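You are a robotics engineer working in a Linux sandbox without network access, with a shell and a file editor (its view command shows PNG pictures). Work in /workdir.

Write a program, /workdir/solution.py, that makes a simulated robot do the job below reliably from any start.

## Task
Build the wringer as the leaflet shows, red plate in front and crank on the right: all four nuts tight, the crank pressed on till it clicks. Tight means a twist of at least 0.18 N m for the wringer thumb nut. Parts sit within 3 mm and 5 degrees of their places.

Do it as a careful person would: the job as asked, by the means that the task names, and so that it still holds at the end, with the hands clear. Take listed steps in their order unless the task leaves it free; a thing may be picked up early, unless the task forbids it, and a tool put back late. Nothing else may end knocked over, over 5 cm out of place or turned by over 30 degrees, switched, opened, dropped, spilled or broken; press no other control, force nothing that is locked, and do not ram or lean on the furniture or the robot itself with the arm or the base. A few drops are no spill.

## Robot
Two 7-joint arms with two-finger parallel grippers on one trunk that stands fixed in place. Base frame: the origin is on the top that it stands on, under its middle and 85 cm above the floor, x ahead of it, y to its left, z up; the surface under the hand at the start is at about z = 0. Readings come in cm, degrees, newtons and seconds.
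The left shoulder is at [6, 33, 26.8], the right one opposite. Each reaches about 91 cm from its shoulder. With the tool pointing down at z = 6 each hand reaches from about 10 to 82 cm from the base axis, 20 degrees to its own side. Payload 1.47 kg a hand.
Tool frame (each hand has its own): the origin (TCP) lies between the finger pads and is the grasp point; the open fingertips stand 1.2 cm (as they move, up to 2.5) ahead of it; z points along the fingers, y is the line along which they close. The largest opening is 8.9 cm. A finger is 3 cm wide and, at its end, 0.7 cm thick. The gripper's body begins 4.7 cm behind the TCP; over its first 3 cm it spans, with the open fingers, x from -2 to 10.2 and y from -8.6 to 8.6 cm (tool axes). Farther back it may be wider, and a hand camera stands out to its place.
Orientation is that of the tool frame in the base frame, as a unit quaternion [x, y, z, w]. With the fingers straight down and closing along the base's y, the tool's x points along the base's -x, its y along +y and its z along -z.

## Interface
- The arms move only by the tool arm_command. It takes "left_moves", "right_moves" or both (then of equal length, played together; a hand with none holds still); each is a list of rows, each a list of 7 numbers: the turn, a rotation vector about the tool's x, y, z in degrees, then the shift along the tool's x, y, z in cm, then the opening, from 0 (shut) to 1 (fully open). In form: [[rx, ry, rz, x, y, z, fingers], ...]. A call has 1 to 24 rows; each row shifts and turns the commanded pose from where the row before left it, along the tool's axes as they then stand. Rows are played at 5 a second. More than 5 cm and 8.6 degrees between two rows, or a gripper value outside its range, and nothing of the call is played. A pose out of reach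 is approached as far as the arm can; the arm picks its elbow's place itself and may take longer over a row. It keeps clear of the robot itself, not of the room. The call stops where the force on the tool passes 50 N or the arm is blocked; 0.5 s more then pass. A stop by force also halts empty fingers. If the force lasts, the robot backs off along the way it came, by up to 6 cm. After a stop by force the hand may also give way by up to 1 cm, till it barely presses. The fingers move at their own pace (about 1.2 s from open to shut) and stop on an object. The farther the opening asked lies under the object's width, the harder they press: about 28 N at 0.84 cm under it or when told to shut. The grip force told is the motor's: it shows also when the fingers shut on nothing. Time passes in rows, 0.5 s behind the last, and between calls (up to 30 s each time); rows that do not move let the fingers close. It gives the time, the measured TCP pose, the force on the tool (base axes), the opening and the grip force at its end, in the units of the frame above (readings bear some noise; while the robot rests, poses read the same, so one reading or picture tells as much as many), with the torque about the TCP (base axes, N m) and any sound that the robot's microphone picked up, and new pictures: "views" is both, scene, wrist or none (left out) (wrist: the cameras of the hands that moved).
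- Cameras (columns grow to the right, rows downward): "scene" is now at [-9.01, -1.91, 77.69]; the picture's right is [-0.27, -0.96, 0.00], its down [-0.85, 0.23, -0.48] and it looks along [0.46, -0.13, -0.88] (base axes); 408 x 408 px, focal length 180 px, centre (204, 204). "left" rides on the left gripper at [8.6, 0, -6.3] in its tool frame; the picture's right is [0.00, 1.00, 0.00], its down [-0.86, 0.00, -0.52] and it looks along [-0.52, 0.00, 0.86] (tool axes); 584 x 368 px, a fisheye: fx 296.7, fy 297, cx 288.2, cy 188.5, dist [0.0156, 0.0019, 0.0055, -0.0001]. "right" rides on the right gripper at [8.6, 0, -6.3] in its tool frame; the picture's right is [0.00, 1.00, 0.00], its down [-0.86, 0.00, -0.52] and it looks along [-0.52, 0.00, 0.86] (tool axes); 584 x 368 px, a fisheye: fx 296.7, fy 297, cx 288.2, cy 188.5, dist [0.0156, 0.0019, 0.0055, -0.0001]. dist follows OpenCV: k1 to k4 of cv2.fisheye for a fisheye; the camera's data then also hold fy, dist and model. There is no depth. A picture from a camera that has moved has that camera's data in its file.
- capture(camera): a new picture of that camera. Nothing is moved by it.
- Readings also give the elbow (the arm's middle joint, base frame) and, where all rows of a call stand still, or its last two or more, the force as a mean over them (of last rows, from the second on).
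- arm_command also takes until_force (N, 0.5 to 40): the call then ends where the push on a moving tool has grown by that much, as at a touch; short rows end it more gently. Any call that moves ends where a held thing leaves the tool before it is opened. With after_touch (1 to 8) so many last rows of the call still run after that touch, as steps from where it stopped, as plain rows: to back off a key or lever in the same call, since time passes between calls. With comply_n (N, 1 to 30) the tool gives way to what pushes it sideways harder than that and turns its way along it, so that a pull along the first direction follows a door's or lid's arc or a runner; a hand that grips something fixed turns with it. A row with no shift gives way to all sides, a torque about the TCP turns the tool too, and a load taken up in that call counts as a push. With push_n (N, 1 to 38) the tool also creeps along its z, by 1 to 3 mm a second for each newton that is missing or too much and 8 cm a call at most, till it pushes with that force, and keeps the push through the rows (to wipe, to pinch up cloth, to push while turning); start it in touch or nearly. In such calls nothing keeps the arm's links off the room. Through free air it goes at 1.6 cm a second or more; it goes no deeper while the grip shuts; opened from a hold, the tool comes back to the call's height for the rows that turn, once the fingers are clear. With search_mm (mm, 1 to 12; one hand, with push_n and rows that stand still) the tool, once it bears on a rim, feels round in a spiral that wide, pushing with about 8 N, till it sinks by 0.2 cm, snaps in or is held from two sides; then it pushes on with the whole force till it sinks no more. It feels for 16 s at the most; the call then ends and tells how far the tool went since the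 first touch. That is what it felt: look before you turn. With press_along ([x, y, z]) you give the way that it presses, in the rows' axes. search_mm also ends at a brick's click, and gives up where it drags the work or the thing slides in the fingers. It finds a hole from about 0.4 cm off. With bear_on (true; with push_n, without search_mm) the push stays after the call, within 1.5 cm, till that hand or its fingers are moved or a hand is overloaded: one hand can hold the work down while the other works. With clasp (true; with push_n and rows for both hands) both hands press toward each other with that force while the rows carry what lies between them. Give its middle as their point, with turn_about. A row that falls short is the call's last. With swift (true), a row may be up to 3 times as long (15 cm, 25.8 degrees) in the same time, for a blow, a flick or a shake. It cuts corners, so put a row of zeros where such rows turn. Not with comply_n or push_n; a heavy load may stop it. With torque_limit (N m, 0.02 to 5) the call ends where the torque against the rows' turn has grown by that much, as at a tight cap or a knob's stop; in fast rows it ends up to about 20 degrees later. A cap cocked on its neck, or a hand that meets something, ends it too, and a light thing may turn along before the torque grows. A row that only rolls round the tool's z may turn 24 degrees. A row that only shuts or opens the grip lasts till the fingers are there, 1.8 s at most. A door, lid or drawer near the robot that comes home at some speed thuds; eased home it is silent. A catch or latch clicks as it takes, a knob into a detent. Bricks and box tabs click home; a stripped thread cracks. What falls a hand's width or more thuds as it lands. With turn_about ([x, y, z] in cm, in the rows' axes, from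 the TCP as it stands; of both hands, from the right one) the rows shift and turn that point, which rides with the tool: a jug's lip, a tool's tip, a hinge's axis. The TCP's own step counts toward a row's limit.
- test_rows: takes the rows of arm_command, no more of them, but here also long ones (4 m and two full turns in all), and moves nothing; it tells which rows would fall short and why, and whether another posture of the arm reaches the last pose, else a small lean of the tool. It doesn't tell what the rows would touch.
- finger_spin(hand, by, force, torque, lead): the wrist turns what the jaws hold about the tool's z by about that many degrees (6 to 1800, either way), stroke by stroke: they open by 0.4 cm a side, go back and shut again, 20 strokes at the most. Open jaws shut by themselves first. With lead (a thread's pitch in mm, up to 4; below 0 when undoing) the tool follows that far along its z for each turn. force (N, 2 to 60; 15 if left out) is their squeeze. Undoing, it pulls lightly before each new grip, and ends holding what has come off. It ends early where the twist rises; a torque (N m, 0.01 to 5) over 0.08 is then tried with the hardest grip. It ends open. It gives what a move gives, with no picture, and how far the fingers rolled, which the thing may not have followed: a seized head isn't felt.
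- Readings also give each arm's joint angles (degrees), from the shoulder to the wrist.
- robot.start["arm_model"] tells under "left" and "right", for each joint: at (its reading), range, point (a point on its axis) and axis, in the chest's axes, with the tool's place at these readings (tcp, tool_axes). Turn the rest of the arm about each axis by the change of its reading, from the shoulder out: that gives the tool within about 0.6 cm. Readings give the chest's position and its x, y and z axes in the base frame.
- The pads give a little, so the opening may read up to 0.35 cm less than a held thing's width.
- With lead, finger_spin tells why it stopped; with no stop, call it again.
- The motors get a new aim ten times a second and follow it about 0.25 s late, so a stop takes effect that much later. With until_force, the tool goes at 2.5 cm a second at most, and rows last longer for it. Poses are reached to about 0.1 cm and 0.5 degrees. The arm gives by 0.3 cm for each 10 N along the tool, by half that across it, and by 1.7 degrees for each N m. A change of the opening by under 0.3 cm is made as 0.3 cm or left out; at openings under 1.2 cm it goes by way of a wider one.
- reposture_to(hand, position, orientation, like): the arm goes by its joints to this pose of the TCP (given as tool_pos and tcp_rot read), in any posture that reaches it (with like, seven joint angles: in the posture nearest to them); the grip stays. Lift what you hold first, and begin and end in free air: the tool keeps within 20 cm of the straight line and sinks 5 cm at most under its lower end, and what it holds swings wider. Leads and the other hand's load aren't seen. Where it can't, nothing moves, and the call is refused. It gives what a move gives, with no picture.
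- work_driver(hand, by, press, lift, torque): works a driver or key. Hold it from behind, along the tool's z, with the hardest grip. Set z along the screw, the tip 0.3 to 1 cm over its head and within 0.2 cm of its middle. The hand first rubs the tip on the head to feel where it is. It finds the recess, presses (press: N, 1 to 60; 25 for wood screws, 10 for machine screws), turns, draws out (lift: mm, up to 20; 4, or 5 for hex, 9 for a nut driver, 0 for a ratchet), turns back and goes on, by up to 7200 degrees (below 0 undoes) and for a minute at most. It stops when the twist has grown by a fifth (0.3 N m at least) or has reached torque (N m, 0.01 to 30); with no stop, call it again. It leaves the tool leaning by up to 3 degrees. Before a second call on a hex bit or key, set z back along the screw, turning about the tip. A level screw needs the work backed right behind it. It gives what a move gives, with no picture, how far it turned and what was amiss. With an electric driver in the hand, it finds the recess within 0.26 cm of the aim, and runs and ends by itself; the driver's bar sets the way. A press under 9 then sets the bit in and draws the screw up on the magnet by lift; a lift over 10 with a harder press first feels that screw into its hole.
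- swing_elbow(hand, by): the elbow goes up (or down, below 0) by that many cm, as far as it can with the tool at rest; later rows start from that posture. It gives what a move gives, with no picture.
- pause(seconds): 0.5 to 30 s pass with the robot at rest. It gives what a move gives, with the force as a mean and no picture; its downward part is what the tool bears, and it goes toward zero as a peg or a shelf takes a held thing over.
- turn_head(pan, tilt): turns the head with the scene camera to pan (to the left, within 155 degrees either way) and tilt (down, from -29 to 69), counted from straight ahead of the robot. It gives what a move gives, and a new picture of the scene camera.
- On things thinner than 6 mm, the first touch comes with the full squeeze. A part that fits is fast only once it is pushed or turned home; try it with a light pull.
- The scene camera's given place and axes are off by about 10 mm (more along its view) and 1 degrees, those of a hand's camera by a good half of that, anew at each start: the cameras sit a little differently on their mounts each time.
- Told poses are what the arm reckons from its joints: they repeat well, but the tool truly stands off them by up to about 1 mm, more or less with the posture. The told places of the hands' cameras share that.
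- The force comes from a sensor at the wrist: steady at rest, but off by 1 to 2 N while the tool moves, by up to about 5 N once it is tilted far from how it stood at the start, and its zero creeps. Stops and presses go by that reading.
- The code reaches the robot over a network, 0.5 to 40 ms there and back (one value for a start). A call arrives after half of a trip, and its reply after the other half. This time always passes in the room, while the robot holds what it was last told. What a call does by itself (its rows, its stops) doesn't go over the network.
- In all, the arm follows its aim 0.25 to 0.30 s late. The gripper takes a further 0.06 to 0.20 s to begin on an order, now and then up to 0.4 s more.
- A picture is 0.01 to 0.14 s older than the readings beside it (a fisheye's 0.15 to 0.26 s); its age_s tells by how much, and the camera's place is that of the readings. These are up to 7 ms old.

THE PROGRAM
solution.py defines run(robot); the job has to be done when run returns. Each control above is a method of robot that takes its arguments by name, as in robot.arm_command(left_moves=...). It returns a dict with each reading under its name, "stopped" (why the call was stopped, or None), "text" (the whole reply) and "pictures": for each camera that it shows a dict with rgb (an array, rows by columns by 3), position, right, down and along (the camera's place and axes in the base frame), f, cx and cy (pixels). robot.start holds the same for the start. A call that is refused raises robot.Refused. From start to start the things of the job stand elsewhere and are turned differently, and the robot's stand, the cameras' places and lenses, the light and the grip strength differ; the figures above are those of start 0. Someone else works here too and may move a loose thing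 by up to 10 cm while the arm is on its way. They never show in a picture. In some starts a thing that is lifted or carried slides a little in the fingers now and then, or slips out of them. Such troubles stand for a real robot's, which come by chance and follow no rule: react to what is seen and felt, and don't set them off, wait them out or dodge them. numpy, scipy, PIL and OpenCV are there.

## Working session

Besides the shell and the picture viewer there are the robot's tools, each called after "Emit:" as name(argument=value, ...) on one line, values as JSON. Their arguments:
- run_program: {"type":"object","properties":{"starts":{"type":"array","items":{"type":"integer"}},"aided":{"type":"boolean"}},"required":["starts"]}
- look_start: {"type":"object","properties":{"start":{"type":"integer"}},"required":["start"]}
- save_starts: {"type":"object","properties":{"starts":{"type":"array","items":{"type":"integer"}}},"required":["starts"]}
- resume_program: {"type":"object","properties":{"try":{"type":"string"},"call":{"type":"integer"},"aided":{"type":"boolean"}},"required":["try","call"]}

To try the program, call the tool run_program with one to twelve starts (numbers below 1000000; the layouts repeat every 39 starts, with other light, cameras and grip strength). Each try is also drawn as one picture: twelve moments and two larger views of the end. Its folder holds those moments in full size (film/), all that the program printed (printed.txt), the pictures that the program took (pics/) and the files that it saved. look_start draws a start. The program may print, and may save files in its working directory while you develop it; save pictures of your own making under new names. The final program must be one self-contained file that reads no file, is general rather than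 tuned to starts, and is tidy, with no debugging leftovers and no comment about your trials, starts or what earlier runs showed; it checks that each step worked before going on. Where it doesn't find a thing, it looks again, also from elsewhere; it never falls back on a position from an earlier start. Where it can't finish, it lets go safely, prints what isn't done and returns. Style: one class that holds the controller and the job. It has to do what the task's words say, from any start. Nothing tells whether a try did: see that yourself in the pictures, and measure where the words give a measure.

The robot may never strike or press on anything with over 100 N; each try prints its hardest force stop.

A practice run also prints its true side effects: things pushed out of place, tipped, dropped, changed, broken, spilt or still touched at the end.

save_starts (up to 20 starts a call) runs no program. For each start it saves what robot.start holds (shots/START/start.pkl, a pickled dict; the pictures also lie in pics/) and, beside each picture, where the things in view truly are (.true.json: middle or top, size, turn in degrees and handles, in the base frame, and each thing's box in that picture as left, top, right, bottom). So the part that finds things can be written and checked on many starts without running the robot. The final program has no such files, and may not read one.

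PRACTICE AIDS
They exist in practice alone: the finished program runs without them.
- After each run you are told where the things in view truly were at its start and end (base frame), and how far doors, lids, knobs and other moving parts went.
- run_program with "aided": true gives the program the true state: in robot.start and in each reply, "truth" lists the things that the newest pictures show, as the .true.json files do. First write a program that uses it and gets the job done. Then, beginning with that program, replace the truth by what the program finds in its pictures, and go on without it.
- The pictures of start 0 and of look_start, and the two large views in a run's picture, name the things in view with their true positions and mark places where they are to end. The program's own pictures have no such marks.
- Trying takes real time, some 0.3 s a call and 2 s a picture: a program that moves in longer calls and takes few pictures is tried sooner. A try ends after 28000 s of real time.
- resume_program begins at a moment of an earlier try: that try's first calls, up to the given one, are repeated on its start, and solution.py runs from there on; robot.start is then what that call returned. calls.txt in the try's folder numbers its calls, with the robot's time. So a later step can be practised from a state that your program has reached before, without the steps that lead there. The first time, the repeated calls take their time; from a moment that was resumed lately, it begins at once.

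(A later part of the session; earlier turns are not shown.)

```bash
cd /workdir && sed -n 1,300p src/e_job*
```

```text
    def assembly(self):
        """The bed and what has been built on it."""
        return [self.bed] + [SimpleNamespace(name=name, pose=self.bed.pose @ seat) for name, seat in self.built]

    def surroundings(self):
        return self.assembly() + self.loose + self.trays

    def hand_for(self, pose, side=0):
        """The hand on a pose's side of the bed. Near the bed, the one on the given side."""
        return "left" if pose[1, 3] - self.bed.pose[1, 3] + 12 * side > 2 else "right"

    def look_round(self, point, side, swing):
        """Three pictures of a place, as far as possible from ways that the wringer doesn't block."""
        spot = frame((np.clip(point[0], 24, 48), point[1], 1))
        hand = self.hand_for(spot, side)
        self.opening[hand] = 1.0
        yaws = 180 + self.wrist_roll(hand, spot)[1] + swing + np.array([0, -110, 110, -55, 55, -140, 140])
        eyes = np.array([(self.viewpoint(spot[:3, 3], 28, yaw, 5) @ CAMERA)[:3, 3] for yaw in yaws])
        blocked = self.hidden(eyes, np.tile(point, (len(yaws), 1)), self.solids_of(self.assembly()), 0.3)
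        clearest = yaws[np.argsort(blocked, kind="stable")[:3]]
        return [self.look_at(hand, spot[:3, 3], 28, yaw, 5) for yaw in sorted(clearest)]

    def sightings(self, name, seat, swing):
        """Looks for a part that is astray, where it was last seen and then farther and farther from there.
        Yields whatever might be it."""
        last = middle_of(name, self.bed.pose if self.last_seen is None else self.last_seen)
        spots = [(x, self.bed.pose[1, 3] + y, 1) for x in (24, 48) for y in range(-48, 49, 24)]
        side, around, checked = np.sign(seat[1, 3]), self.surroundings(), []
        for spot in [last, *sorted(spots, key=lambda spot: np.linalg.norm(spot - last))]:
            views = self.look_round(spot, side, swing)
            if spot is last and apart(frame(last), self.bed.pose @ seat) < 4:
                on_posts = [self.bed.pose @ shifted(seat, up * Z) for up in np.arange(0, POST_TOP - seat[2, 3], 0.9)]
                yield max((self.fit(views, name, pose, [0.1, 0.1, 0.4, 3, 3, 1], around) for pose in on_posts),
                          key=lambda found: found.evidence * found.tint)
            for group in self.likely_poses(views, name, spot, 20, around)[:4]:
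                place = middle_of(name, group[0])
                if all(np.linalg.norm(place - other) > 3 for other in checked):
                    checked.append(place)
                    closer = views if np.linalg.norm((place - spot)[:2]) < 3 else self.look_round(place, side, swing)
                    for rough_poses in self.likely_poses(closer, name, place, 3, around)[:2]:
                        found = self.identify(closer, name, rough_poses, around)
                        if self.has_room(found, around):
                            yield found

    def hunt(self, name, seat):
        """The first clear sighting of a part that is astray, or else the best fair one. A search that
        brings nothing is made again from other sides."""
        fair = []
        for swing in (0, 25, -25):
            for found in self.sightings(name, seat, swing):
                self.say("sighted", found, found.evidence, middle_of(name, found.pose), tilt_of(found.pose))
                if found.tint > 0.45 and found.seen > 0.25 and points_of(name, found.pose)[:, 2].min() > -0.7:
                    if found.edges > (0.5 if found.tint > 0.85 else 0.6):
                        return found
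                    fair += [found] * bool(found.edges > 0.45 and found.evidence > 0)
            if fair:
                return max(fair, key=lambda found: found.evidence)
        raise LookupError(f"the {name} was not found")

    # ---------------------------------------------------------------- picking up and setting down

    def hold_pose(self, name, yaw):
        """The tool's pose in the own frame of a part that is held for building."""
        hold = HOLDS[name]
        return tool_at((0, 0, hold.tip), yaw) @ frame((hold.along, 0, -self.tip_reach(hold.width)))

    def obstacles(self):
        """Points on all that stands up from the table."""
        easel = [(EASEL_FOOT + EASEL_SLOPE * z, self.bed.pose[1, 3] + y - EASEL_WIDTH / 2, z)
                 for y in range(EASEL_WIDTH) for z in range(27)]
        points = np.concatenate([easel] + [points_of(thing.name, thing.pose) for thing in self.surroundings()])
        return points[points[:, 2] > TRAY_FLOOR + 0.1]

    def clearance(self, tool, gap, width):
        """How much room the hand has on its way down to a pose and while it closes to a width, up to 1 cm."""
        points = self.obstacles()
        points = points[np.linalg.norm(points[:, :2] - carried(tool, -10 * Z)[:2], axis=1) < 22]
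        body = [box((0, 0, -6.2), (5.8, 10.4, 3)), box((0, 0, -18), (8, 10.4, 20.6)), box((7, 0, -8), (8.2, 2.8, 4)),
                box((0, 0, -5.5), (2.4, 12 + 0.55 * gap, 5))]
        solids = self.finger_solids(tool, gap) + self.finger_solids(tool, width)[::4] + [(tool, s) for s in body]
        return next((room for room in (1.0, 0.6, 0.3, 0.1, -0.15, -0.5)
                     if not self.hidden(tool[:3, 3] - 1e4 * Z, points, solids, room).any()), -1.0)

    @staticmethod
    def stands(thing):
        """Whether a part is upright on the table or a tray."""
        return tilt_of(thing.pose) < 1 and points_of(thing.name, thing.pose)[:, 2].min() < 0.9

    def building_grips(self, thing, side):
        """The grips with which a part can go straight to its place, from a side of the bed."""
        name = thing.name
        alike = [frame(z=z) for z in (0, 180)[:1 + (name not in ("crank", "cream roller"))]]
        if name in ROUND_PARTS:
            alike = [frame(z=z - yaw_of(thing.pose)) for z in range(0, 360, 15)]
        if "roller" in name:
            alike = [frame(y=y) @ same for y in (0, -12, 12, -22, 22) for same in alike]
        yaw = NUT_YAW if name == "nut" else 180 + 90 * side
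        for same, yaw in product(alike, (yaw, 360 - yaw) if name == "cream roller" else (yaw,)):
            pose = thing.pose @ same
            yield grip_on(pose, pose @ self.hold_pose(name, yaw), HOLDS[name].width, tilt_of(pose) / 6, builds=True)

    def moving_grips(self, thing):
        """Grips across a part's middle that serve to move it into the open. Some also let it be turned
        towards upright, by the lean of the hand with which it is set down."""
        name, middle = thing.name, middle_of(thing.name, thing.pose)
        points = points_of(name, thing.pose)
        lowest = max(points[:, 2].min() + 0.1, middle[2] - 1.3, 0.1)
        spins = range(0, 180, 30) if name in ROUND_PARTS and abs(thing.pose[2, 2]) > 0.9 else (0,)
        for spin, yaw, (lean, along) in product(spins, range(0, 360, 90), ((-8, 0.7), (-28, -0.8))):
            pose = thing.pose @ frame(z=spin)
            tips = tool_at(middle, np.degrees(np.arctan2(pose[1, 0], pose[0, 0])) + yaw, lean) @ frame(along * X)
            tips = tips @ frame((lowest - carried(tips, 1.5 * X)[2]) / tips[2, 2] * Z)
            local = carried(inverse(tips), points)
            between = local[(np.abs(local[:, 0]) < 1.5) & (local[:, 2] < 0), 1]
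            if len(between) and 0.8 < np.ptp(between) < WIDEST - 0.8:
                tool = tips @ frame((0, (between.max() + between.min()) / 2, -self.tip_reach(np.ptp(between))))
                up = pose[:3, 2] @ tool[:3, :3]
                upright = (np.degrees(np.arctan2(up[0], -up[2])) + 150) % 360 - 150
                turns = yaw % 180 and -30 < upright < (360 if along > 0 else 15)
                yield grip_on(pose, tool, np.ptp(between), 6 if turns else 9,
                              lean=min(upright, STEEPEST_LEAN) if turns else lean)

    def way_out(self, thing):
        """The level shift that gives a part the most room without running it into anything."""
        points, solids = points_of(thing.name, thing.pose), self.solids_of(self.surroundings())
        plan, obstacles = KDTree(points[:, :2]), self.obstacles()

        def merit(way):
            room = plan.query((obstacles - way)[:, :2], distance_upper_bound=12)[0] - 0.3 * obstacles[:, 2]
            blocked = self.hidden(points + way, points, solids, -0.15).mean()
            return room.min(initial=3) - 0.05 * np.linalg.norm(way) - 30 * blocked

        return max((length * turn(angle * Z) @ self.bed.pose[:3, 0]
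                    for angle in range(0, 360, 10) for length in (3, 6, 10, 14)), key=merit)

    def drags(self, thing):
        """Ways to put an edge of the shut fingertips on a part's top and draw it into the open."""
        points, middle, way = points_of(thing.name, thing.pose), middle_of(thing.name, thing.pose), self.way_out(thing)
        top = points[np.linalg.norm(points[:, :2] - middle[:2], axis=1) < 1, 2].max()
        for yaw, lean in product(range(0, 360, 30), (-8, -28)):
            tips = tool_at((*middle[:2], top), yaw_of(self.bed.pose) + yaw, lean)
            yield grip_on(thing.pose, tips @ frame((-1.5, 0, -self.tip_reach(0))), 0, 14, drag=way)

    def grip_cost(self, thing, seat, hand, grip):
        way = [grip.tool] if grip.drag is None else [shifted(grip.tool, share * grip.drag) for share in (0, 0.4, 1)]
        room = min(self.clearance(tool, grip.gap, grip.width) for tool in way)
        roll = abs(self.wrist_roll(hand, grip.tool)[0])
        if grip.builds:
            way.append(self.bed.pose @ seat @ inverse(grip.pose) @ grip.tool)
        alike = [other for other in self.spent_grips if (other.builds, other.gap > 0) == (grip.builds, grip.gap > 0)]
        repeats = sum(1 + (grip.tool[:3, 0] @ o.tool[:3, 0] > 0.95) for o in alike if apart(grip.pose, o.pose) < 2)
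        return (grip.detour + 4 * (hand != self.hand_for(thing.pose, np.sign(seat[1, 3]))) + 4 * repeats
                + roll / 90 + 100 * (roll > 165) + 10 * sum(self.strain(hand, tool) for tool in way)
                - 4 * room - 30 * min(room, 0))

    def reach_for(self, thing, seat):
        """Chooses the best hand and grip for a part and holds that hand over it."""
        choices = list(product(HANDS, [*self.moving_grips(thing), *self.drags(thing)]))
        if self.stands(thing):
            choices += [(hand, grip) for hand in HANDS
                        for grip in self.building_grips(thing, np.sign(seat[1, 3]) or SIDE[hand])]
        hand, grip = min(choices, key=lambda choice: self.grip_cost(thing, seat, *choice))
        grip.name, grip.hand = thing.name, hand
        self.grip, self.last_seen, self.opening[hand] = grip, thing.pose, grip.gap / WIDEST
        self.spent_grips.append(grip)
        self.say("grip", None, hand, grip.builds, grip.width, grip.lean, grip.tool[:3, 3], yaw_of(grip.tool), tilt_of(grip.tool), self.clearance(grip.tool, grip.gap, grip.width), "" if grip.drag is None else grip.drag)
        self.travel(hand, shifted(grip.tool, (14 if thing.name in LONG_PARTS else 7) * Z))

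    def look_closely(self, thing):
        """Corrects the grip by a picture from right over a part. Tells whether it stands there."""
        found = self.fit_standing(self.see(self.grip.hand), thing.name, thing.pose, 0.3, self.assembly())
        self.say("found", found, found.pose[:3, 3] - thing.pose[:3, 3])
        there = self.convincing(found, 0.45) and apart(found.pose, thing.pose) < 0.8
        there &= found.pose[:3, 1] @ thing.pose[:3, 1] > 0
        if there:
            change = found.pose @ inverse(thing.pose)
            self.grip.pose, self.grip.tool = change @ self.grip.pose, change @ self.grip.tool
        return there

    def find_part(self, name, seat):
        """Gets a hand over the part for a seat: the one that went astray, or the handiest of its kind.
        Gives False if it is found to be in its seat already."""
        side, listed = np.sign(seat[1, 3]), [thing for thing in self.loose if thing.name == name]
        if listed and self.last_seen is None:
            thing = max(listed, key=lambda thing: 100 * side * SIDE[self.hand_for(thing.pose)] - thing.pose[0, 3])
            self.loose = [other for other in self.loose if other is not thing]
            self.reach_for(thing, seat)
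            if self.look_closely(thing):
                return True
        thing = self.hunt(name, seat)
        if np.linalg.norm(thing.pose[:3, 3] - carried(self.bed.pose, seat[:3, 3])) < 0.4:
            return False
        self.reach_for(thing, seat)
        if self.stands(thing):
            self.look_closely(thing)
        return True

    def drag(self):
        grip, hand = self.grip, self.grip.hand
        self.approach(hand, shifted(grip.tool, 1.2 * Z), 0.1)
        free = self.force(hand)
        self.sink(hand, grip.tool[2, 3] - 1.5, 0.1, 4)
        self.shift(hand, (self.force(hand)[2] - free[2] - DRAG_PRESS) * 0.03 * Z)
        before = self.tool(hand)[:3, 3]
        self.say("pressing", None, before - grip.tool[:3, 3], self.force(hand) - free)
        self.shift(hand, grip.drag, 0.4, until_force=12)
        self.say("dragged", None, self.tool(hand)[:3, 3] - before, self.force(hand) - free)
        self.last_seen = shifted(grip.pose, self.tool(hand)[:3, 3] - before)
        self.shift(hand, 3 * Z, 1.0)

    def pick_up(self):
        grip, hand, goal = self.grip, self.grip.hand, self.grip.tool
        self.approach(hand, shifted(goal, (self.tool(hand)[2, 3] - goal[2, 3]) * Z), 0.1)
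        self.approach(hand, shifted(goal, 2.2 * Z))
        if not self.glide(hand, goal, stride=0.2, until_force=4):
            self.shift(hand, (self.tip_reach(grip.width) - self.tip_reach(self.gap(hand))) * Z)
        if self.tool(hand)[2, 3] > goal[2, 3] + (1.3 if not grip.builds else 0.8 if grip.name == "spring" else 0.35):
            raise RuntimeError(f"the fingers did not get down to the {grip.name}")
        self.set_fingers(hand, grip.width - 1.2 if grip.width > 5 else 0)
        self.say("gripped", None, hand, self.gap(hand), self.tool(hand)[:3, 3] - goal[:3, 3], self.force(hand))
        if abs(self.gap(hand) - grip.width) > (0.2 if grip.builds else 0.7 if grip.width > 5 else grip.width / 2):
            self.set_fingers(hand, grip.gap)
            raise RuntimeError(f"the fingers missed the {grip.name}")
        self.held = SimpleNamespace(name=grip.name, hand=hand, width=self.gap(hand), lean=grip.lean,
                                    pose=inverse(self.tool(hand)) @ grip.pose)
        self.held.pose[1, 3] = (inverse(goal) @ grip.pose)[1, 3]
        if grip.builds:
            self.spent_grips.pop()
        if not self.shift(hand, 3 * Z, 0.5, until_force=LIFT_LIMIT + len(self.spent_grips)):
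            self.spent_grips.append(grip)
            self.sink(hand, goal[2, 3], 0.2, 5)
            self.let_go()
            raise RuntimeError(f"the {grip.name} is caught on something")
        if grip.builds:
            self.fit_held(self.see(hand))

    def fit_held(self, view):
        """Finds how the part sits in the fingers, where it may have slid."""
        def fit(start, spread):
            return self.fit([view], self.held.name, start, spread, (), view.tool[:3, :3], view.tool[:3, 3])

        start, fine = view.tool @ self.held.pose, [0.12, 0.05, 0.08, 0.3, 0.7, 0.3]
        found = fit(start, fine)
        slid = fit(fit(start, [0.5, 0.05, 0.5, 0.5, 6, 0.5]).pose, fine)
        self.say("in hand", found, slid.edges, (inverse(view.tool) @ slid.pose)[:3, 3] - self.held.pose[:3, 3], rotvec_of(inverse(start) @ slid.pose))
        if self.held.name in ROUND_PARTS:
            found.pose = start
        elif slid.edges > found.edges + 0.08:
            found = slid
            self.held.pose = inverse(view.tool) @ slid.pose
        self.held.seen = inverse(view.tool) @ found.pose
        return found

    def let_go(self):
        held, self.held = self.held, None
        self.last_seen = self.tool(held.hand) @ held.pose
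        self.set_fingers(held.hand, opened(held.width))

    def set_down(self):
        """Sets the held part down in the open behind the bed."""
        held, hand, side = self.held, self.held.hand, SIDE[self.held.hand]
        tool = tool_at((0, 0, 0), 180 - 90 * side * (abs(held.pose[1, 0]) > 0.7), held.lean)
        tips = carried(tool, [(x, 0, self.tip_reach(held.width)) for x in (-1.5, 1.5)])
        lowest = np.r_[tips, points_of(held.name, tool @ held.pose)][:, 2].min()
        tool = shifted(tool, -np.r_[middle_of(held.name, tool @ held.pose)[:2], lowest])
        goal = max((self.bed.pose @ shifted(tool, (x, side * y, 0)) for x, y in product(OPEN_SPACE, (-4, 0, -8, 4))),
                   key=lambda pose: self.clearance(pose, opened(held.width), held.width) - self.strain(hand, pose) / 10)
        above = shifted(goal, (SAFE_HEIGHT + 4 - goal[2, 3]) * Z)
        self.rise(hand, above[2, 3])
        self.travel(hand, above @ frame(y=-held.lean))
        self.reposture(hand, above, LEANING_JOINTS if held.lean > 30 else HOME_JOINTS)
        self.say("above", None, self.readings[f"{hand}_joint angles"], self.clearance(goal, opened(held.width), held.width), goal[:3, 3])
        self.glide(hand, shifted(goal, 1.2 * Z), stride=0.5, until_force=7)
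        self.settle(hand, shifted(goal, 1.2 * Z), 0.1)
        self.sink(hand, goal[2, 3] - 1, 0.12, 3)
        self.say("set down", None, held.lean, self.tool(hand)[:3, 3] - goal[:3, 3], self.force(hand), self.readings[f"{hand}_joint angles"])
        self.let_go()
        self.shift(hand, 3 * Z, 0.6)
        self.rise(hand)

    # ---------------------------------------------------------------- putting in place

    def fit_bed(self, view, around=()):
        """Corrects the bed's pose by a picture. Tells whether the bed was there."""
        around = [*self.assembly()[1:], *around]
        found = self.fit([view], "bed", self.bed.pose, [0.2, 0.2, 0.03, 0.05, 0.05, 0.6], around)
        self.say("bed", found)
        if found.edges > 0.6 and found.seen > 0.15:
            self.bed.pose = found.pose
        return found.edges > 0.6 and found.seen > 0.15

    def holding_at(self, pose):
        """The tool's pose that puts the held part at a pose."""
        return pose @ inverse(self.held.seen)

    def aim(self, seat):
        """Holds the part over the posts and looks at both. Gives the tool's pose for the seated part."""
        hand = self.held.hand
        end = np.sign(yaw_of(self.holding_at(seat)) - 180)
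```

```bash
cd /workdir && sed -n 300,560p src/e_job*; cat dbg.py x2.py x6.py
```

```text
        end = np.sign(yaw_of(self.holding_at(seat)) - 180)
        beside = [(8, 5 * end, 1), (-8, 5 * end, 1)] if self.held.name in LONG_PARTS else [(0, 0, 0), (3, 0, 3)]
        for offset in beside * 2:
            above = frame(offset) @ shifted(seat, (POST_TOP + 3 - seat[2, 3]) * Z)
            self.travel(hand, self.holding_at(self.bed.pose @ above))
            view = self.see(hand)
            if self.fit_bed(view, [self.fit_held(view)]):
                return self.holding_at(self.bed.pose @ seat)
            if offset == beside[1]:
                self.find_bed(hand)
        raise RuntimeError("the bed was lost from sight")

    def lay_in(self, seat):
        """Lays the pan on the bed or a roller in its notches."""
        hand = self.held.hand
        for along in (0, 0, 0.1, -0.1, 0.2, -0.2):
            goal = shifted(self.aim(seat), along * self.bed.pose[:3, 1])
            self.glide(hand, shifted(goal, (self.tool(hand)[2, 3] - goal[2, 3]) * Z))
            self.approach(hand, shifted(goal, 1.9 * Z))
            self.glide(hand, shifted(goal, -0.5 * Z), stride=0.11, until_force=3.5)
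            self.say("laid", None, self.tool(hand)[:3, 3] - goal[:3, 3], self.force(hand))
            if abs(self.tool(hand)[2, 3] - goal[2, 3]) < 0.3:
                return
        raise RuntimeError(f"the {self.held.name} did not go down into its place")

    def enter_posts(self, seat):
        """Gets the held part's holes over the tips of the posts. Gives the tool's height for the seated
        part and the force that the hand felt in free air."""
        hand = self.held.hand
        for attempt in range(4):
            goal = self.aim(seat)
            tips = goal[2, 3] + POST_TOP - seat[2, 3]
            self.glide(hand, shifted(goal, (self.tool(hand)[2, 3] - goal[2, 3]) * Z))
            self.approach(hand, shifted(goal, (tips + 0.4 - goal[2, 3]) * Z))
            free = self.force(hand)
            self.sink(hand, tips - 0.65, 0.1, 5)
            self.say("enter", None, self.tool(hand)[2, 3] - tips, self.force(hand) - free)
            if self.tool(hand)[2, 3] > tips - 0.4:
                self.play(hand, np.zeros((3, 6)), push_n=6, search_mm=3)
                self.say("searched", None, self.tool(hand)[:3, 3] - goal[:3, 3], self.tool(hand)[2, 3] - tips)
            if self.tool(hand)[2, 3] < tips - 0.4:
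                return goal[2, 3], free
        raise RuntimeError(f"the {self.held.name} did not go on the posts")

    def slide_down(self, height, free):
        """Lowers the held part along the posts. It gives way where it rubs and feels round where it catches.
        The robot's own search runs on down once it is through, so with a block it is the last resort."""
        hand, last = self.held.hand, np.zeros(3)
        for attempt, nudge in enumerate([last, *NUDGES]):
            if self.tool(hand)[2, 3] < height + 0.1:
                return
            if attempt in ((13,) if self.held.name == "block" else (1, 8)):
                before = self.tool(hand)[:3, 3]
                self.play(hand, np.zeros((3, 6)), push_n=5, search_mm=2)
                self.say("felt", None, self.tool(hand)[:3, 3] - before, self.force(hand) - free)
                continue
            rub = (self.force(hand) - free) * [1, 1, 0]
            if np.linalg.norm(rub) > 1.3:
                aside, last = rub * (0.015 + 0.06 / np.linalg.norm(rub)), np.zeros(3)
            else:
                aside, last = nudge - last, nudge
            if aside.any():
                self.shift(hand, aside + 0.1 * Z * (attempt > 0))
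            arrived = self.sink(hand, height, 0.15 if self.tool(hand)[2, 3] < height + 3 else 0.4, 5 + attempt / 3)
            self.say("slide", None, arrived, rub, aside, self.tool(hand)[2, 3] - height, self.force(hand) - free)
            if arrived:
                return
        raise RuntimeError(f"the {self.held.name} stuck on the posts")

    def stack(self, seat):
        """Puts a part with holes down on the posts. A block slides the last of the way by itself, as the
        hand is too wide to follow it between the posts."""
        hand = self.held.hand
        seated, free = self.enter_posts(seat)
        self.slide_down(seated + max(POST_STEP - 0.4 - seat[2, 3], 0.3), free)
        if self.held.name == "block":
            return self.slide_down(seated + LOWEST_HELD_BLOCK - seat[2, 3], free)
        self.slide_down(seated + 0.35, free)
        self.sink(hand, seated - 0.4, 0.08, 4)
        self.say("seat", None, self.tool(hand)[2, 3] - seated, self.force(hand) - free)

    def spin(self, hand, way):
        """Spins a nut down (1) or up (-1) its thread. Gives how far, and whether it got tight."""
        reply = self.note(self.robot.finger_spin(hand=hand, by=1800 * way, force=15, torque=TWIST, lead=PITCH_MM * way))
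        self.opening[hand] = self.gap(hand) / WIDEST
        self.say("spun", None, reply["fingers rolled"], reply["strokes"], self.tool(hand)[:3, 3], yaw_of(self.tool(hand)), str(reply["stopped"]))
        return abs(reply["fingers rolled"]), "twist" in (reply["stopped"] or "")

    def spin_tight(self, hand):
        """Spins a nut on till the twist is reached. Gives how far it turned, or None if it stays loose."""
        total = 0
        for _ in range(5):
            turned, tight = self.spin(hand, 1)
            total += turned
            if tight:
                return total
        return None

    def screw_on(self, seat):
        hand = self.held.hand
        seated, free = self.enter_posts(seat)
        thread = seated + THREAD_START - seat[2, 3]
        self.slide_down(thread + 0.2, free)
        self.sink(hand, thread - 0.4, 0.08, 4)
        self.say("thread", None, self.tool(hand)[2, 3] - thread, self.force(hand) - free)
        nut, self.held, self.last_seen = self.held, None, self.bed.pose @ seat
        if (self.spin_tight(hand) or 0) < LEAST_SPIN:
            for _ in range(2):
                self.spin(hand, -1)
            self.set_fingers(hand, 0)
            self.held = nut
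            raise RuntimeError("the nut did not run down its thread")

    def retighten(self, seat):
        """Tries the twist on a nut that is on. Gives how far it still turned."""
        over = seat @ self.hold_pose("nut", NUT_YAW)
        hand = self.hand_for(self.bed.pose @ seat)
        self.opening[hand] = opened(HOLDS["nut"].width) / WIDEST
        self.travel(hand, shifted(self.bed.pose @ over, 5 * Z))
        self.fit_bed(self.see(hand))
        self.approach(hand, self.bed.pose @ over)
        turned = self.spin_tight(hand)
        self.rise(hand)
        if turned is None:
            raise RuntimeError("a nut does not get tight")
        return turned

    def press_crank(self, seat):
        """Slides the crank on the roller's stub and presses till it clicks."""
        hand, stub = self.held.hand, self.bed.pose @ seat

        def out(by, up=0.0):
            return self.holding_at(stub @ frame((0, -by, up)))

        for attempt in range(4):
            self.travel(hand, out(2.5, 8))
            view = self.see(hand)
            crank = self.fit_held(view)
            found = self.fit([view], "stub", stub, [0.2, 0.2, 0.02, 0.1, 0.01, 0.1], [crank], stub[:3, :3])
            self.say("stub", found)
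            stub = found.pose if found.edges > 0.5 else stub
            self.approach(hand, out(STUB_LENGTH + 0.8), 0.1)
            self.fit_held(self.see(hand))
            self.settle(hand, out(STUB_LENGTH + 0.5))
            free, inward = self.force(hand), stub[:3, 1]
            entered = self.glide(hand, out(0.5), stride=0.1, until_force=6)
            self.say("crank entry", None, entered, self.tool(hand)[:3, 3] - out(0)[:3, 3], self.force(hand) - free)
            if not entered and attempt:
                along = (inward @ self.tool(hand)[:3, :3]).tolist()
                self.play(hand, np.zeros((3, 6)), push_n=8, search_mm=3, press_along=along)
            if (out(0)[:3, 3] - self.tool(hand)[:3, 3]) @ inward < STUB_LENGTH - 0.6:
                for _ in range(30):
                    if self.readings["heard"] or (free - self.force(hand)) @ inward > 42:
                        break
                    self.shift(hand, 0.13 * inward)
                clicked, push = self.readings["heard"], (free - self.force(hand)) @ inward
                self.say("pressed", None, str(clicked), self.tool(hand)[:3, 3] - out(0)[:3, 3], self.force(hand) - free)
                self.shift(hand, -0.03 * push * inward)
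                if clicked:
                    return
            self.glide(hand, out(STUB_LENGTH + 0.9), stride=0.3, until_force=15)
        raise RuntimeError("the crank did not click")

    def sits(self, name, seat):
        """Looks whether a part is in its place, from a second side if need be."""
        hand = self.hand_for(self.bed.pose @ seat)
        if name in LONG_PARTS:
            hand = min(HANDS, key=lambda h: apart(self.tool(h), self.bed.pose))
        end = np.sign(seat[1, 3]) or -1
        spread = [0.08, 0.08, 0.25, 1.5, 1.5, 1]
        if name == "crank":
            seat, spread = seat @ frame(y=-90), [0.2, 0.2, 0.1, 1, 10, 1]
        for aside, height in ((0, 21), (-35, 23), (35, 23)):
            above = (seat[0, 3], end * max(abs(seat[1, 3]) + 3 * (name == "crank"), 7), height)
            self.travel(hand, self.bed.pose @ tool_at(above, 180 + end * 90 + aside))
            view = self.see(hand)
            self.fit_bed(view, [SimpleNamespace(name=name, pose=self.bed.pose @ seat)])
            found = self.fit([view], name, self.bed.pose @ seat, spread, self.assembly())
            self.say("placed", found)
            if found.edges > max(0.5, 1.3 - found.tint) and np.abs(found.change[:3]).max() < 0.45:
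                return True
        return False

    # ---------------------------------------------------------------- the job

    def advance(self, name, seat):
        """Takes a part one stage further from wherever it is. Tells whether it is known to be in place:
        by its look, or for a nut by its twist and for the crank by its click."""
        if self.held:
            self.set_down()
        elif self.last_seen is not None and apart(self.last_seen, self.bed.pose @ seat) < 3 and self.sits(name, seat):
            return True
        if not self.find_part(name, seat):
            return True
        if self.grip.drag is not None:
            self.drag()
            return False
        self.pick_up()
        if not self.grip.builds:
            return False
        ways = {"pan": self.lay_in, "black roller": self.lay_in, "cream roller": self.lay_in,
                "nut": self.screw_on, "crank": self.press_crank}
        ways.get(name, self.stack)(seat)
        if self.held:
            self.let_go()
        return name in ("nut", "crank")

    def install(self, name, seat):
        self.grip, self.spent_grips, self.last_seen = None, [], None
        for _ in range(20):
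            try:
                if self.advance(name, seat):
                    self.built.append((name, seat))
                    return
            except self.troubles as trouble:
                print(f"Trying again: {trouble}.")
                self.trouble()
        raise RuntimeError(f"the {name} could not be put in place")

    def tighten_all(self):
        """Goes round the nuts till none turns any further."""
        turned = np.inf
        for _ in range(4):
            try:
                turned = max(self.retighten(seat) for name, seat in self.built if name == "nut")
            except self.troubles as trouble:
                print(f"Trying again: {trouble}.")
            if turned < 30:
                return
        if turned == np.inf:
            raise RuntimeError("the nuts could not all be tightened")

    def stand_down(self):
        """Sets down whatever is still held and takes both hands clear."""
        with suppress(*self.troubles):
            if self.held:
                self.set_down()
        with suppress(*self.troubles):
            if self.held:
                self.let_go()
        for hand in HANDS:
            with suppress(*self.troubles):
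                self.go_home(hand)

    def build(self):
        try:
            if self.bed is None:
                self.survey()
            for name, place in STEPS[len(self.built):]:
                if name == "crank":
                    self.tighten_all()
                self.install(name, frame(place))
            print("The wringer is built.")
        except (LookupError, *self.troubles) as trouble:
            missing = ", ".join(name for name, _ in STEPS[len(self.built):])
            print(f"Not finished: {trouble}. Still to be fitted: {missing}.")
        finally:
            self.stand_down()


import pickle, time, base64
np.set_printoptions(precision=2, suppress=True, linewidth=200)
class Dev(WringerBuilder):
    def __init__(self, robot):
        super().__init__(robot); self.log = []; self.calls = 0; self.tag = ''
    def note(self, reply):
        self.calls += 1
        if reply.get('stopped') and 'as much as was asked' not in reply['stopped']: print('   [stop]', self.calls, reply['stopped'][:150].replace('; the commanded pose is now the measured one',''))
        for line in reply['text'].split('\n'):
            if any(k in line.lower() for k in ('sound', 'heard', 'short', 'thud', 'click')): print('   [text]', self.calls, line[:200])
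        return super().note(reply)
    def make_view(self, hand, picture, tool, gap):
        v = super().make_view(hand, picture, tool, gap); v.number = len(self.log)
        data = cv2.imencode('.png', np.asarray(picture['rgb'], 'uint8'))[1].tobytes()
        with open('pics.bin', 'ab') as f: at = (f.tell(), len(data)); f.write(data)
        self.log.append(dict(h=hand, at=at, pic={k: x for k, x in picture.items() if k != 'rgb'}, p=tool[:3, 3], R=tool[:3, :3], gap=gap, j=self.readings[hand + '_joint angles'], mount=self.mount[hand].copy(), tag=self.tag, call=self.calls, bed=None if self.bed is None else self.bed.pose.copy()))
        return v
    def trouble(self):
        for h in HANDS: print('   ', h, self.tool(h)[:3, 3], self.gap(h))
        r = self.robot.capture(camera='scene'); self.calls += 1
        h = min(HANDS, key=lambda h: self.tool(h)[2, 3]); self.see(h)
    def dump(self):
        pickle.dump(self.log, open('views.pkl', 'wb'))
    def say(self, what, found=None, *more):
        text = '' if found is None else f'{found.change} e{found.edges:.2f} h{found.holes:.2f} t{found.tint:.2f} s{found.seen:.2f}'
        print(f' [{self.calls}|v{len(self.log) - 1}] {what}', text, *[np.round(x, 2) if not isinstance(x, (str, bool)) else x for x in more])
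        if found is not None: self.log[-1].setdefault('fits', []).append((what, found.name, found.pose, None))
    KEEP = ('opening', 'mount', 'balance', 'bed', 'loose', 'trays', 'built', 'calls', 'last_seen')
    def save(self, tag):
        if self.held: return
        slim = lambda t: SimpleNamespace(name=t.name, pose=t.pose)
        d = {k: getattr(self, k) for k in self.KEEP}; d['bed'] = slim(self.bed); d['loose'] = [slim(t) for t in self.loose]; d['trays'] = [slim(t) for t in self.trays]
        pickle.dump(d, open(f'state_{tag}.pkl', 'wb'))
    def restore(self):
        if 'STATE' in globals(): self.__dict__.update(pickle.loads(base64.b64decode(STATE))); return True
import sys, traceback
class Job(Dev):
    def install(self, name, seat):
        k = len(self.built); self.save(k); print(f'== {k} {name} {seat[:3, 3]} call {self.calls} t {self.readings["time"]} real {time.time() - self.t0:.0f}')
        super().install(name, seat)
def run(robot):
    out = sys.stdout; sys.stdout = open('log.txt', 'w', buffering=1)
    w = Job(robot); w.t0 = time.time(); w.restore()
    try:
        w.build()
    except Exception:
        print(traceback.format_exc())
    finally:
        w.dump(); sys.stdout.close(); sys.stdout = out
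        print('built', len(w.built), 'real', round(time.time() - w.t0), [l.strip()[14:60] for l in open('log.txt') if l.startswith(('Trying', 'Not fin', 'Trace'))][:6])
import sys, traceback
class Job(Dev):
    pending = False; resumed = False
    def install(self, name, seat):
        k = len(self.built); self.save(k); print(f'== {k} {name} {seat[:3, 3]} call {self.calls} t {self.readings["time"]} real {time.time() - self.t0:.0f}')
        self.pending = not self.resumed and self.rng.random() < P.get(name, P0); self.rounds = 0; dropping = self.pending
        self.resume_at = self.last_seen if self.resumed == 'drop' else None
        try: super().install(name, seat)
        finally:
            if dropping: self.results.append(f'{name[:3]}{self.rounds}' + '!' * (len(self.built) == k))
            self.dump()
    def advance(self, name, seat):
        if self.resume_at is not None: self.last_seen, self.resume_at, self.resumed = self.resume_at, None, True
        self.rounds += 1; return super().advance(name, seat)
    def travel(self, hand, goal):
        if not (self.pending and self.held and self.grip.builds): return super().travel(hand, goal)
        self.pending = False; self.go_home(OTHER[hand]); name = self.held.name
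        here = self.tool(hand); height = max(SAFE_HEIGHT, min(here[2, 3], goal[2, 3]))
        steps = self.steps_along(hand, [here] + [shifted(p, max(0, height - p[2, 3]) * Z) for p in (here, goal)], 3.5)
        k = self.rng.integers(2 if self.rng.random() < 0.4 else max(2, int(0.6 * len(steps))), len(steps) + 1); wide = min(1.0, (self.held.width + 1.5) / WIDEST); held, self.held = self.held, None
        rows = [[*map(float, s), self.opening[hand] if i < k - 1 else wide] for i, s in enumerate((steps + [np.zeros(6)] * 3)[:k + 2])]
        for first in range(0, len(rows), 24): self.note(self.robot.arm_command(**{f'{hand}_moves': rows[first:first + 24]}))
        self.set_fingers(hand, 0); self.last_seen = self.tool(hand) @ held.pose
        print('dropped', name, k, len(steps), self.last_seen[:3, 3], 'call', self.calls); self.save(f'drop{len(self.built)}')
        raise RuntimeError('test drop')
def run(robot):
    out = sys.stdout; sys.stdout = open('log.txt', 'w', buffering=1)
    w = Job(robot); w.t0 = time.time(); w.results = []
    if w.restore(): w.resumed = RESUME
    w.rng = np.random.default_rng(int(abs(w.readings['left_tool_pos'][0]) * 1000) + SEED)
    try:
        w.build()
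    except Exception:
        print(traceback.format_exc())
    finally:
        w.dump(); sys.stdout.close(); sys.stdout = out
        print('built', len(w.built), 'real', round(time.time() - w.t0), w.results, [l.strip()[:70] for l in open('log.txt') if l.startswith(('Not fin', 'Trace'))][:6])
SEED = 2; P0 = 0.17; P = {'crank': 0.6, 'nut': 0.25, 'pan': 0.4, 'black roller': 0.6, 'cream roller': 0.6, 'bridge': 0.7}; RESUME = 'drop'
```

```bash
cd /workdir && cat lg.py pv.py t30.py t34.py; ls runs | tail -30; python lg.py 024_start80 "7 plate" 5 | head -5; grep -n "==" runs/024_start80/log.txt
```

```text
import sys,re
# lg.py run [from-pattern] [n]
t=open(f'runs/{sys.argv[1]}/log.txt').read().split('\n'); 
i=next(k for k,l in enumerate(t) if l.startswith('== '+sys.argv[2])) if len(sys.argv)>2 else 0
n=int(sys.argv[3]) if len(sys.argv)>3 else 60
out=[];short=0
for l in t[i:]:
    if l.startswith('==') and out: break
    if ' mount ' in l or l.startswith(('    left','    right')) or 'in hand' in l: continue
    if 'out of reach' in l:
        short+=1
        if short==1: out.append(' short '+l.split()[1]+' '+l[l.rfind('(row'):][:70] if '(row' in l else l[:90])
        continue
    if short>1: out[-1]+=f' x{short}'
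    short=0
    l=re.sub(r'(sighted|found|bed|placed) \[[^\]]*\]',r'\1',l); l=re.sub(r' +',' ',l).replace('[ ','[').replace(' ]',']')
    out.append(l[:130])
print('\n'.join(out[:n]))
# pv.py run:view ...   mosaic of raw views (upright), read from the run's own pics or views.pkl
from t5 import *
ims=[];cache={}
for a in sys.argv[1:]:
    r,i=a.split(':')
    if r not in cache: cache.clear(); cache[r]=entries(r)
    im=picture(r,cache[r][int(i)])['rgb']; ims.append(np.ascontiguousarray(cv2.resize(np.asarray(im,'uint8'),None,fx=1.2,fy=1.2)[::-1,::-1]))
mosaic(ims,'v/a.png',1410)
# prototype: rough poses in space by colour
from t5 import *
from types import SimpleNamespace as NS
from scipy.ndimage import map_coordinates, gaussian_filter
from scipy.spatial.transform import Rotation
X,Y,Z=np.eye(3)
def colour_field(self, views, tint, points, around):
    field = np.ones(len(points))
    solids = self.solids_of(around)
    alike = [(p, s) for p, s in solids if s.tint == tint or {s.tint, tint} == {'white', 'cream'}]
    votes = []
    for view in views:
        pixels = self.project(view, points)
        colour = self.sample(self.tint_map(view, tint), pixels)
        votes.append(np.where(self.in_picture(view, pixels), colour, 0.5))
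    keep = np.sort(votes, 0)[1] > 0.2
    field = np.zeros(keep.shape); field[keep] = 1
    for view, vote in zip(views, votes):
        p = points[keep]
        doubt = self.hidden(view.eye, p, view.fingers + solids, 0.1) | self.hidden(view.eye, 3 * p - 2 * view.eye, alike, 0.1)
        field[keep] *= np.where(doubt, 0.5, vote[keep])
    return field
def guess_in_space(self, views, name, centre, span, around, dbg=False):
    part, step, rng = m.SHAPES[name], 0.5, np.random.default_rng(0)
    reach = span + np.abs(part.points - part.middle).max()
    ticks = np.arange(-reach, reach, step)
    grid = np.stack(np.meshgrid(centre[0] + ticks, centre[1] + ticks, np.arange(0, 17, step), indexing='ij'), -1)
    corner = grid[0, 0, 0]
    layers = []
    for tint in sorted({s.tint for s in part.solids} - {None, 'metal'}):
        field = colour_field(self, views, tint, grid.reshape(len(ticks), -1, 3), around).reshape(grid.shape[:3])
        solids = [(np.eye(4), s) for s in part.solids if s.tint == tint]
        cloud = rng.uniform(part.points.min(0) - 1.5, part.points.max(0) + 1.5, (20000, 3))
        inner, outer = (self.hidden(cloud + 0.01 * Z, cloud, solids, g) for g in (0.1, 1.5))
        near = self.hidden(cloud + 0.01 * Z, cloud, solids, 0.6)
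        layers.append((gaussian_filter(field, 0.7), cloud[inner][:60] - part.middle, cloud[outer & ~near][:60] - part.middle))
    def score(trials):
        turns = Rotation.from_euler('yxz', trials[:, 3:], degrees=True).as_matrix(); total = 0
        for field, inner, outer in layers:
            for pts, worth in ((inner, 1), (outer, -1)):
                at = (pts @ turns.transpose(0, 2, 1) + trials[:, None, :3] - corner) / step
                total = total + worth * map_coordinates(field, np.moveaxis(at, -1, 0), order=1).mean(1)
        return total / len(layers)
    weight = sum(f for f, _, _ in layers) ** 2 * (np.abs(grid[..., :2] - centre[:2]).max(-1) < span) + 1e-9
    at = rng.choice(grid.reshape(-1, 3), 6000, p=(weight / weight.sum()).ravel())
    long = name in m.LONG_PARTS
    trials = np.c_[at, rng.uniform(-1, 1, (6000, 3)) * ([20, 45, 180] if long else [30, 180, 180])]
    trials = trials[np.argsort(-score(trials))[:60]]
    for scale in np.geomspace(1, 0.1, 12):
        tries = trials[:, None] + scale * rng.normal(size=(30, 6)) * (np.arange(30) > 0)[:, None] * ([1, 1, 1, 10, 8, 8] if long else [.6, .6, .6, 15, 25, 20])
        sc = score(tries.reshape(-1, 6)).reshape(len(trials), -1)
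        trials = tries[np.arange(len(trials)), sc.argmax(1)]
    sc = sc.max(1); out = []
    for i in np.argsort(-sc):
        t = trials[i]; pose = F(t[:3], z=t[5]) @ F(x=t[4]) @ F(y=t[3]) @ F(-part.middle)
        if all(np.linalg.norm(t[:3] - o[1][:3]) > 1.5 for o in out): out.append((sc[i], t, pose))
    return out[:5]
def setup(run,k):
    w,vs,L=load(run); st=pickle.load(open(f'runs/{run}/state_{k}.pkl','rb'))
    for a in ('bed','loose','trays','built'): setattr(w,a,st[a])
    return w,vs,L,st
if __name__=='__main__':
  ims=[]
  for run,k,name,v in (('023_start67','drop13','bridge',151),('023_start69','drop6','cream roller',62),('023_start68','drop18','crank',200)):
    w,vs,L,st=setup(run,k); views=vs[v:v+3]; t0=time.time()
    out=guess_in_space(w,views,name,m.middle_of(name,st['last_seen']),20,w.surroundings()); print(run,time.time()-t0)
    for s,t,p in out: print('  ',round(s,2),t.round(1))
    ims+=[overlay(w,x,name,out[0][2],1,14) for x in views]
  mosaic(ims,'v/a.png',1300)
from t30 import *
ims=[]
for run,k,name,v in (('023_start67','drop13','bridge',151),('023_start69','drop6','cream roller',62),('023_start68','drop18','crank',200)):
    w,vs,L,st=setup(run,k); views=vs[v:v+3]; around=w.surroundings(); w.spent_grips=[]; w.opening={}; w.travel=lambda *a: None
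    w.say=lambda what,f,*a: print('   ',what,*[np.round(x,1) if not isinstance(x,(str,bool)) else x for x in a])
    groups=w.likely_poses(views,name,m.middle_of(name,st['last_seen']),20,around); print(run,[m.middle_of(name,g[0]).round(1) for g in groups])
    g=w.likely_poses(views,name,m.middle_of(name,groups[0][0]),3,around)[0]; x=w.identify(views,name,g,around)
    print(f'  e{x.edges:.2f} t{x.tint:.2f} s{x.seen:.2f}',m.middle_of(name,x.pose),m.tilt_of(x.pose),w.has_room(x,around))
    seat=F(m.STEPS[int(k[4:])][1]); w.reach_for(x,seat)
    ims+=[overlay(w,y,name,x.pose,1,14) for y in views]
mosaic(ims,'v/a.png',1300)
022_start52
022_start54
022_start56
022_start57
022_start60
022_start62
023_start64
023_start65
023_start66
023_start67
023_start68
023_start69
023_start70
023_start71
023_start72
023_start73
023_start74
023_start75
024_start76
024_start77
024_start78
024_start79
024_start80
024_start81
024_start82
024_start83
024_start84
024_start85
024_start86
024_start87
== 7 plate [0. 11.5 9.9] call 521 t 1249.7 real 1965
 [521|v101] grip left True 7.6 0 [37.67 30.67 2.34] 180.08 180.0 0.3 
 [527|v102] found e0.89 h1.00 t1.00 s1.00 [0.03 0. -0.01]
 [533|v102] gripped left 7.6 [0.05 -0.01 -0.04] [0.2 0.2 0.8]
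 [538|v104] bed e0.79 h0.00 t0.42 s0.64
19:== 0 pan [0.   0.   2.08] call 70 t 183.3 real 573
34:== 1 block [ 0.   11.5   2.05] call 97 t 252.4 real 670
71:== 2 block [  0.   -11.5    2.05] call 237 t 612.0 real 1167
103:== 3 black roller [0.   0.   5.45] call 350 t 900.0 real 1554
116:== 4 block [ 0.   11.5   5.98] call 390 t 987.3 real 1658
131:== 5 block [  0.   -11.5    5.98] call 428 t 1053.0 real 1726
154:== 6 cream roller [0.   0.   9.37] call 498 t 1196.4 real 1890
164:== 7 plate [ 0.  11.5  9.9] call 521 t 1249.7 real 1965
177:== 8 plate [  0.  -11.5   9.9] call 552 t 1306.4 real 2035
```

```bash
cd /workdir && python lg.py 024_start80 "8 plate" 40; cat t32.py; cat t5.py | head -60
```

```text
== 8 plate [0. -11.5 9.9] call 552 t 1306.4 real 2035
 [552|v105] grip right True 7.6 0 [37.7 -52.79 2.34] 179.7 180.0 0.3 
 [558|v106] found e0.37 h0.11 t1.00 s1.00 [0.86 0.22 -0.]
 [567|v109] sighted e0.93 h0.99 t1.00 s1.00 156.55 [38.47 -54.2 0.8] 0.0
 [567|v109] grip right False 2.0 -8 [38.42 -55.23 3.12] 87.09 172.0 1.0 
 [572|v110] found e0.93 h1.00 t1.00 s1.00 [-0. 0.1 0.]
 [580|v110] gripped right 2.0 [-0.01 -0.06 0.02] [-0.2 -0.3 0.3]
 [584|v110] above [32.7 4.1 2.1 102.4 4.6 80.2 34.] 1.0 [43.6 -4.6 2.74]
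 [589|v110] set down -8 [0.04 -0.01 0.02] [0.2 0.2 0.4] [32.1 23.2 3.4 121.7 5. 41.7 31.5]
 [601|v113] sighted e0.97 h1.00 t0.91 s1.00 200.47 [42.64 -4.67 0.39] 8.07
 [601|v113] grip right False 2.05 -8 [43.69 -4.64 2.81] 179.31 172.0 1.0 
 [608|v113] gripped right 2.0 [-0.05 0.02 -0.05] [0. -0.1 0.8]
 [612|v113] above [33.4 4. 1.5 102.6 4.5 80.1 34.] 1.0 [43.49 -4.56 2.91]
 [615|v113] set down -8 [0.06 -0.04 -0.13] [0.9 0.2 0.2] [32.8 23.1 2.8 121.8 5.2 41.8 31.4]
 [627|v116] sighted e0.96 h1.00 t0.91 s1.00 203.77 [42.57 -4.68 0.44] 7.72
 [627|v116] grip right False 0 0 [41.58 -5.25 3.72] 209.94 172.0 1.0 [3. -0. -0.01]
 [633|v116] pressing [0.04 0.01 -0.09] [-1.5 -1.4 4.4]
 [634|v116] dragged [2.98 0.05 0.01] [-2.1 -0.1 4.2]
 [644|v119] sighted e0.96 h0.97 t0.91 s1.00 203.38 [45.54 -4.58 0.41] 6.09
 [644|v119] grip right False 7.55 -1.92 [45.55 -3.65 2.] 269.42 172.0 1.0 
 [655|v119] gripped right 7.6 [-0.02 -0.02 0.01] [0.7 -0.3 0.4]
 [stop] 656 stopped in row 7 (right hand): the held thing left the tool
Trying again: the plate slipped out of the fingers.
 [668|v123] sighted e0.97 h1.00 t0.91 s1.00 201.7 [45.37 -4.6 0.43] 9.68
 [668|v123] grip right False 7.55 -18.33 [45.38 -4.51 2.31] 262.33 152.0 1.0 
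 [679|v123] gripped right 7.6 [0.08 -0.01 0.07] [1.2 0.2 0.1]
 [683|v123] above [24.2 12.1 20.2 93.3 -16.8 88.8 -43.2] 1.0 [45.49 -4.83 2.34]
 [688|v123] set down -18.33 [-0.03 0.01 0.17] [0.5 -0.5 0.8] [25.6 30.3 16.5 111.7 -26.9 55. -30.5]
 [701|v126] sighted e0.96 h1.00 t0.91 s1.00 200.68 [45.44 -4.75 0.39] 7.83
 [701|v126] grip right False 0 0 [44.86 -5.74 3.66] 239.94 172.0 1.0 [2.6 1.5 -0.01]
 [707|v126] pressing [-0.06 0.05 -0.01] [0. -0.2 2.7]
 [708|v126] dragged [2.61 1.44 0.] [-1.1 -0.9 4.5]
 [719|v129] sighted e0.95 h1.00 t0.91 s1.00 198.0 [48.06 -3.32 0.39] 7.21
 [719|v129] grip right False 7.56 -0.82 [48.06 -2.39 2.] 269.92 172.0 0.1 
 [726|v129] gripped right 7.64 [0.02 0.01 0.02] [1. -0.3 0.]
 [730|v129] above [-6.5 4. 44.5 104.9 -3.5 72.8 -51.1] 1.0 [45.49 -3.86 2.19]
 [735|v129] set down -0.82 [0.02 -0.01 0.03] [0.8 -0.1 -0.1] [2.5 28.8 34.2 122.1 -27.5 37.4 -33.7]
 [747|v132] sighted e0.98 h1.00 t0.91 s1.00 204.03 [45.5 -4.59 0.4] 7.23
 [747|v132] grip right False 7.55 -15.22 [45.5 -5.52 2.] 89.65 172.0 1.0 
 [759|v132] gripped right 7.6 [0.01 0.01 -0.03] [1. -0.6 0.]
# t32.py pattern [part i of n]  offline hunts
from t5 import *
import os
from types import SimpleNamespace as NS
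def case(f):
    c=pickle.load(open(f,'rb')); w=blank(m)
    for a in ('bed','loose','trays','built','balance','mount'): setattr(w,a,c[a])
    def mk(v):
        T=F(v['p']);T[:3,:3]=v['R']; return w.make_view(v['h'],v['pic'],T,v['gap'])
    return c,w,[mk(v) for v in c['views']]
def differ(name,a,b):
    ax=1 if name in m.LONG_PARTS else 2
    d=a[:3,ax]@b[:3,ax]; d=abs(d) if name in('plate','spring','pan','black roller','bridge') else d
    return np.linalg.norm(m.middle_of(name,a)-m.middle_of(name,b)),np.degrees(np.arccos(np.clip(d,-1,1)))
if __name__=='__main__':
  fs=sorted(glob.glob(f'hs/{sys.argv[1]}.pkl')); i,n=map(int,sys.argv[2:4]) if len(sys.argv)>2 else (0,1)
  for f in fs[i::n]:
    c,w,views=case(f); name=c['name']; around=w.surroundings(); mid=m.middle_of(name,c['pose']); t0=time.time()
    groups=w.likely_poses(views,name,mid+[5,-6,0],20,around); t1=time.time()
    rank=next((k for k,g in enumerate(groups) if np.linalg.norm((m.middle_of(name,g[0])-mid)[:2])<3),-1)
    place=m.middle_of(name,groups[rank][0]) if rank>=0 else mid; res='none'; ok=False
    for k,g in enumerate(w.likely_poses(views,name,place,3,around)[:2]):
        x=w.identify(views,name,g,around); d,a=differ(name,x.pose,c['pose'])
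        res=f'{k} e{x.edges:.2f}/{c["edges"]:.2f} t{x.tint:.2f} d{d:.2f} a{a:.0f}'
        if x.tint>0.45 and x.edges>(0.5 if x.tint>0.85 else 0.6): ok=d<0.4 and a<12; break
    print('ok ' if ok and 0<=rank<3 else 'BAD',f[3:-4],f'rank {rank}/{len(groups)}',res,f'tilt {m.tilt_of(c["pose"]):.0f} z{mid[2]:.1f} {t1-t0:.0f}+{time.time()-t1:.0f}s',flush=True)
# offline search check over the survey pictures of several starts
from dev import *
import json,time
m=module(); F=m.frame
NAMES={'wringer bed':'bed','bearing block':'block','blue spring':'spring','pressure plate':'plate','black roller':'black roller','cream roller':'cream roller','white drip pan':'pan','wringer bridge':'bridge','wringer thumb nut':'nut'}
def entries(run): return pickle.load(open(f'runs/{run}/views.pkl','rb'))
def picture(run,v):
    if 'rgb' in v['pic']: return v['pic']
    with open(f'runs/{run}/pics.bin','rb') as f:
        f.seek(v['at'][0]); return dict(v['pic'],rgb=cv2.imdecode(np.frombuffer(f.read(v['at'][1]),'uint8'),1))
def load(run):
    L=entries(run); w=blank(m)
    for v in L: w.mount[v['h']]=v['mount']
    def mk(v):
        T=F(v['p']);T[:3,:3]=v['R']; return w.make_view(v['h'],picture(run,v),T,v['gap'])
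    for h in m.HANDS:
        for v in L:
            if v['h']==h: mk(v); break
    class Lazy:
        def __init__(s): s.c={}
        def __len__(s): return len(L)
        def __getitem__(s,i):
            if isinstance(i,slice): return [s[k] for k in range(len(L))[i]]
            if i not in s.c: s.c[i]=mk(L[i])
            return s.c[i]
    vs=Lazy()
    return w,vs,L
if __name__=='__main__':
  for s in sys.argv[1:]:
    w,vs,L=load(s); print('=====',s,w.balance)
    for n in m.SHAPES:
        if 'hole' in n: continue
        cl=[]
        for i,v in enumerate(vs):
            c=v.eye+v.axes[:,2]*(-v.eye[2]/v.axes[2,2])
            for f in w.search(v,n,c,25):
                for k in cl:
                    if m.apart(k[0][1].pose,f.pose)<1.5: k.append((i,f));break
                else: cl.append([(i,f)])
        cl.sort(key=lambda k:-len(k))
        out=[]
        for k in cl:
            P=np.array([f.pose[:3,3] for i,f in k]); 
            out.append(f"{np.median(P,0).round(2)} n{len(k)} sd{np.abs(P-np.median(P,0)).max(0).round(2)} e{np.min([f.edges for i,f in k]):.2f}/{np.max([f.edges for i,f in k]):.2f} t{np.min([f.tint for i,f in k]):.2f}" if len(k)>2 else f"({P[0][0]:.0f},{P[0][1]:.0f} n{len(k)} e{k[0][1].edges:.2f})")
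        print(n,' '.join(out))
```

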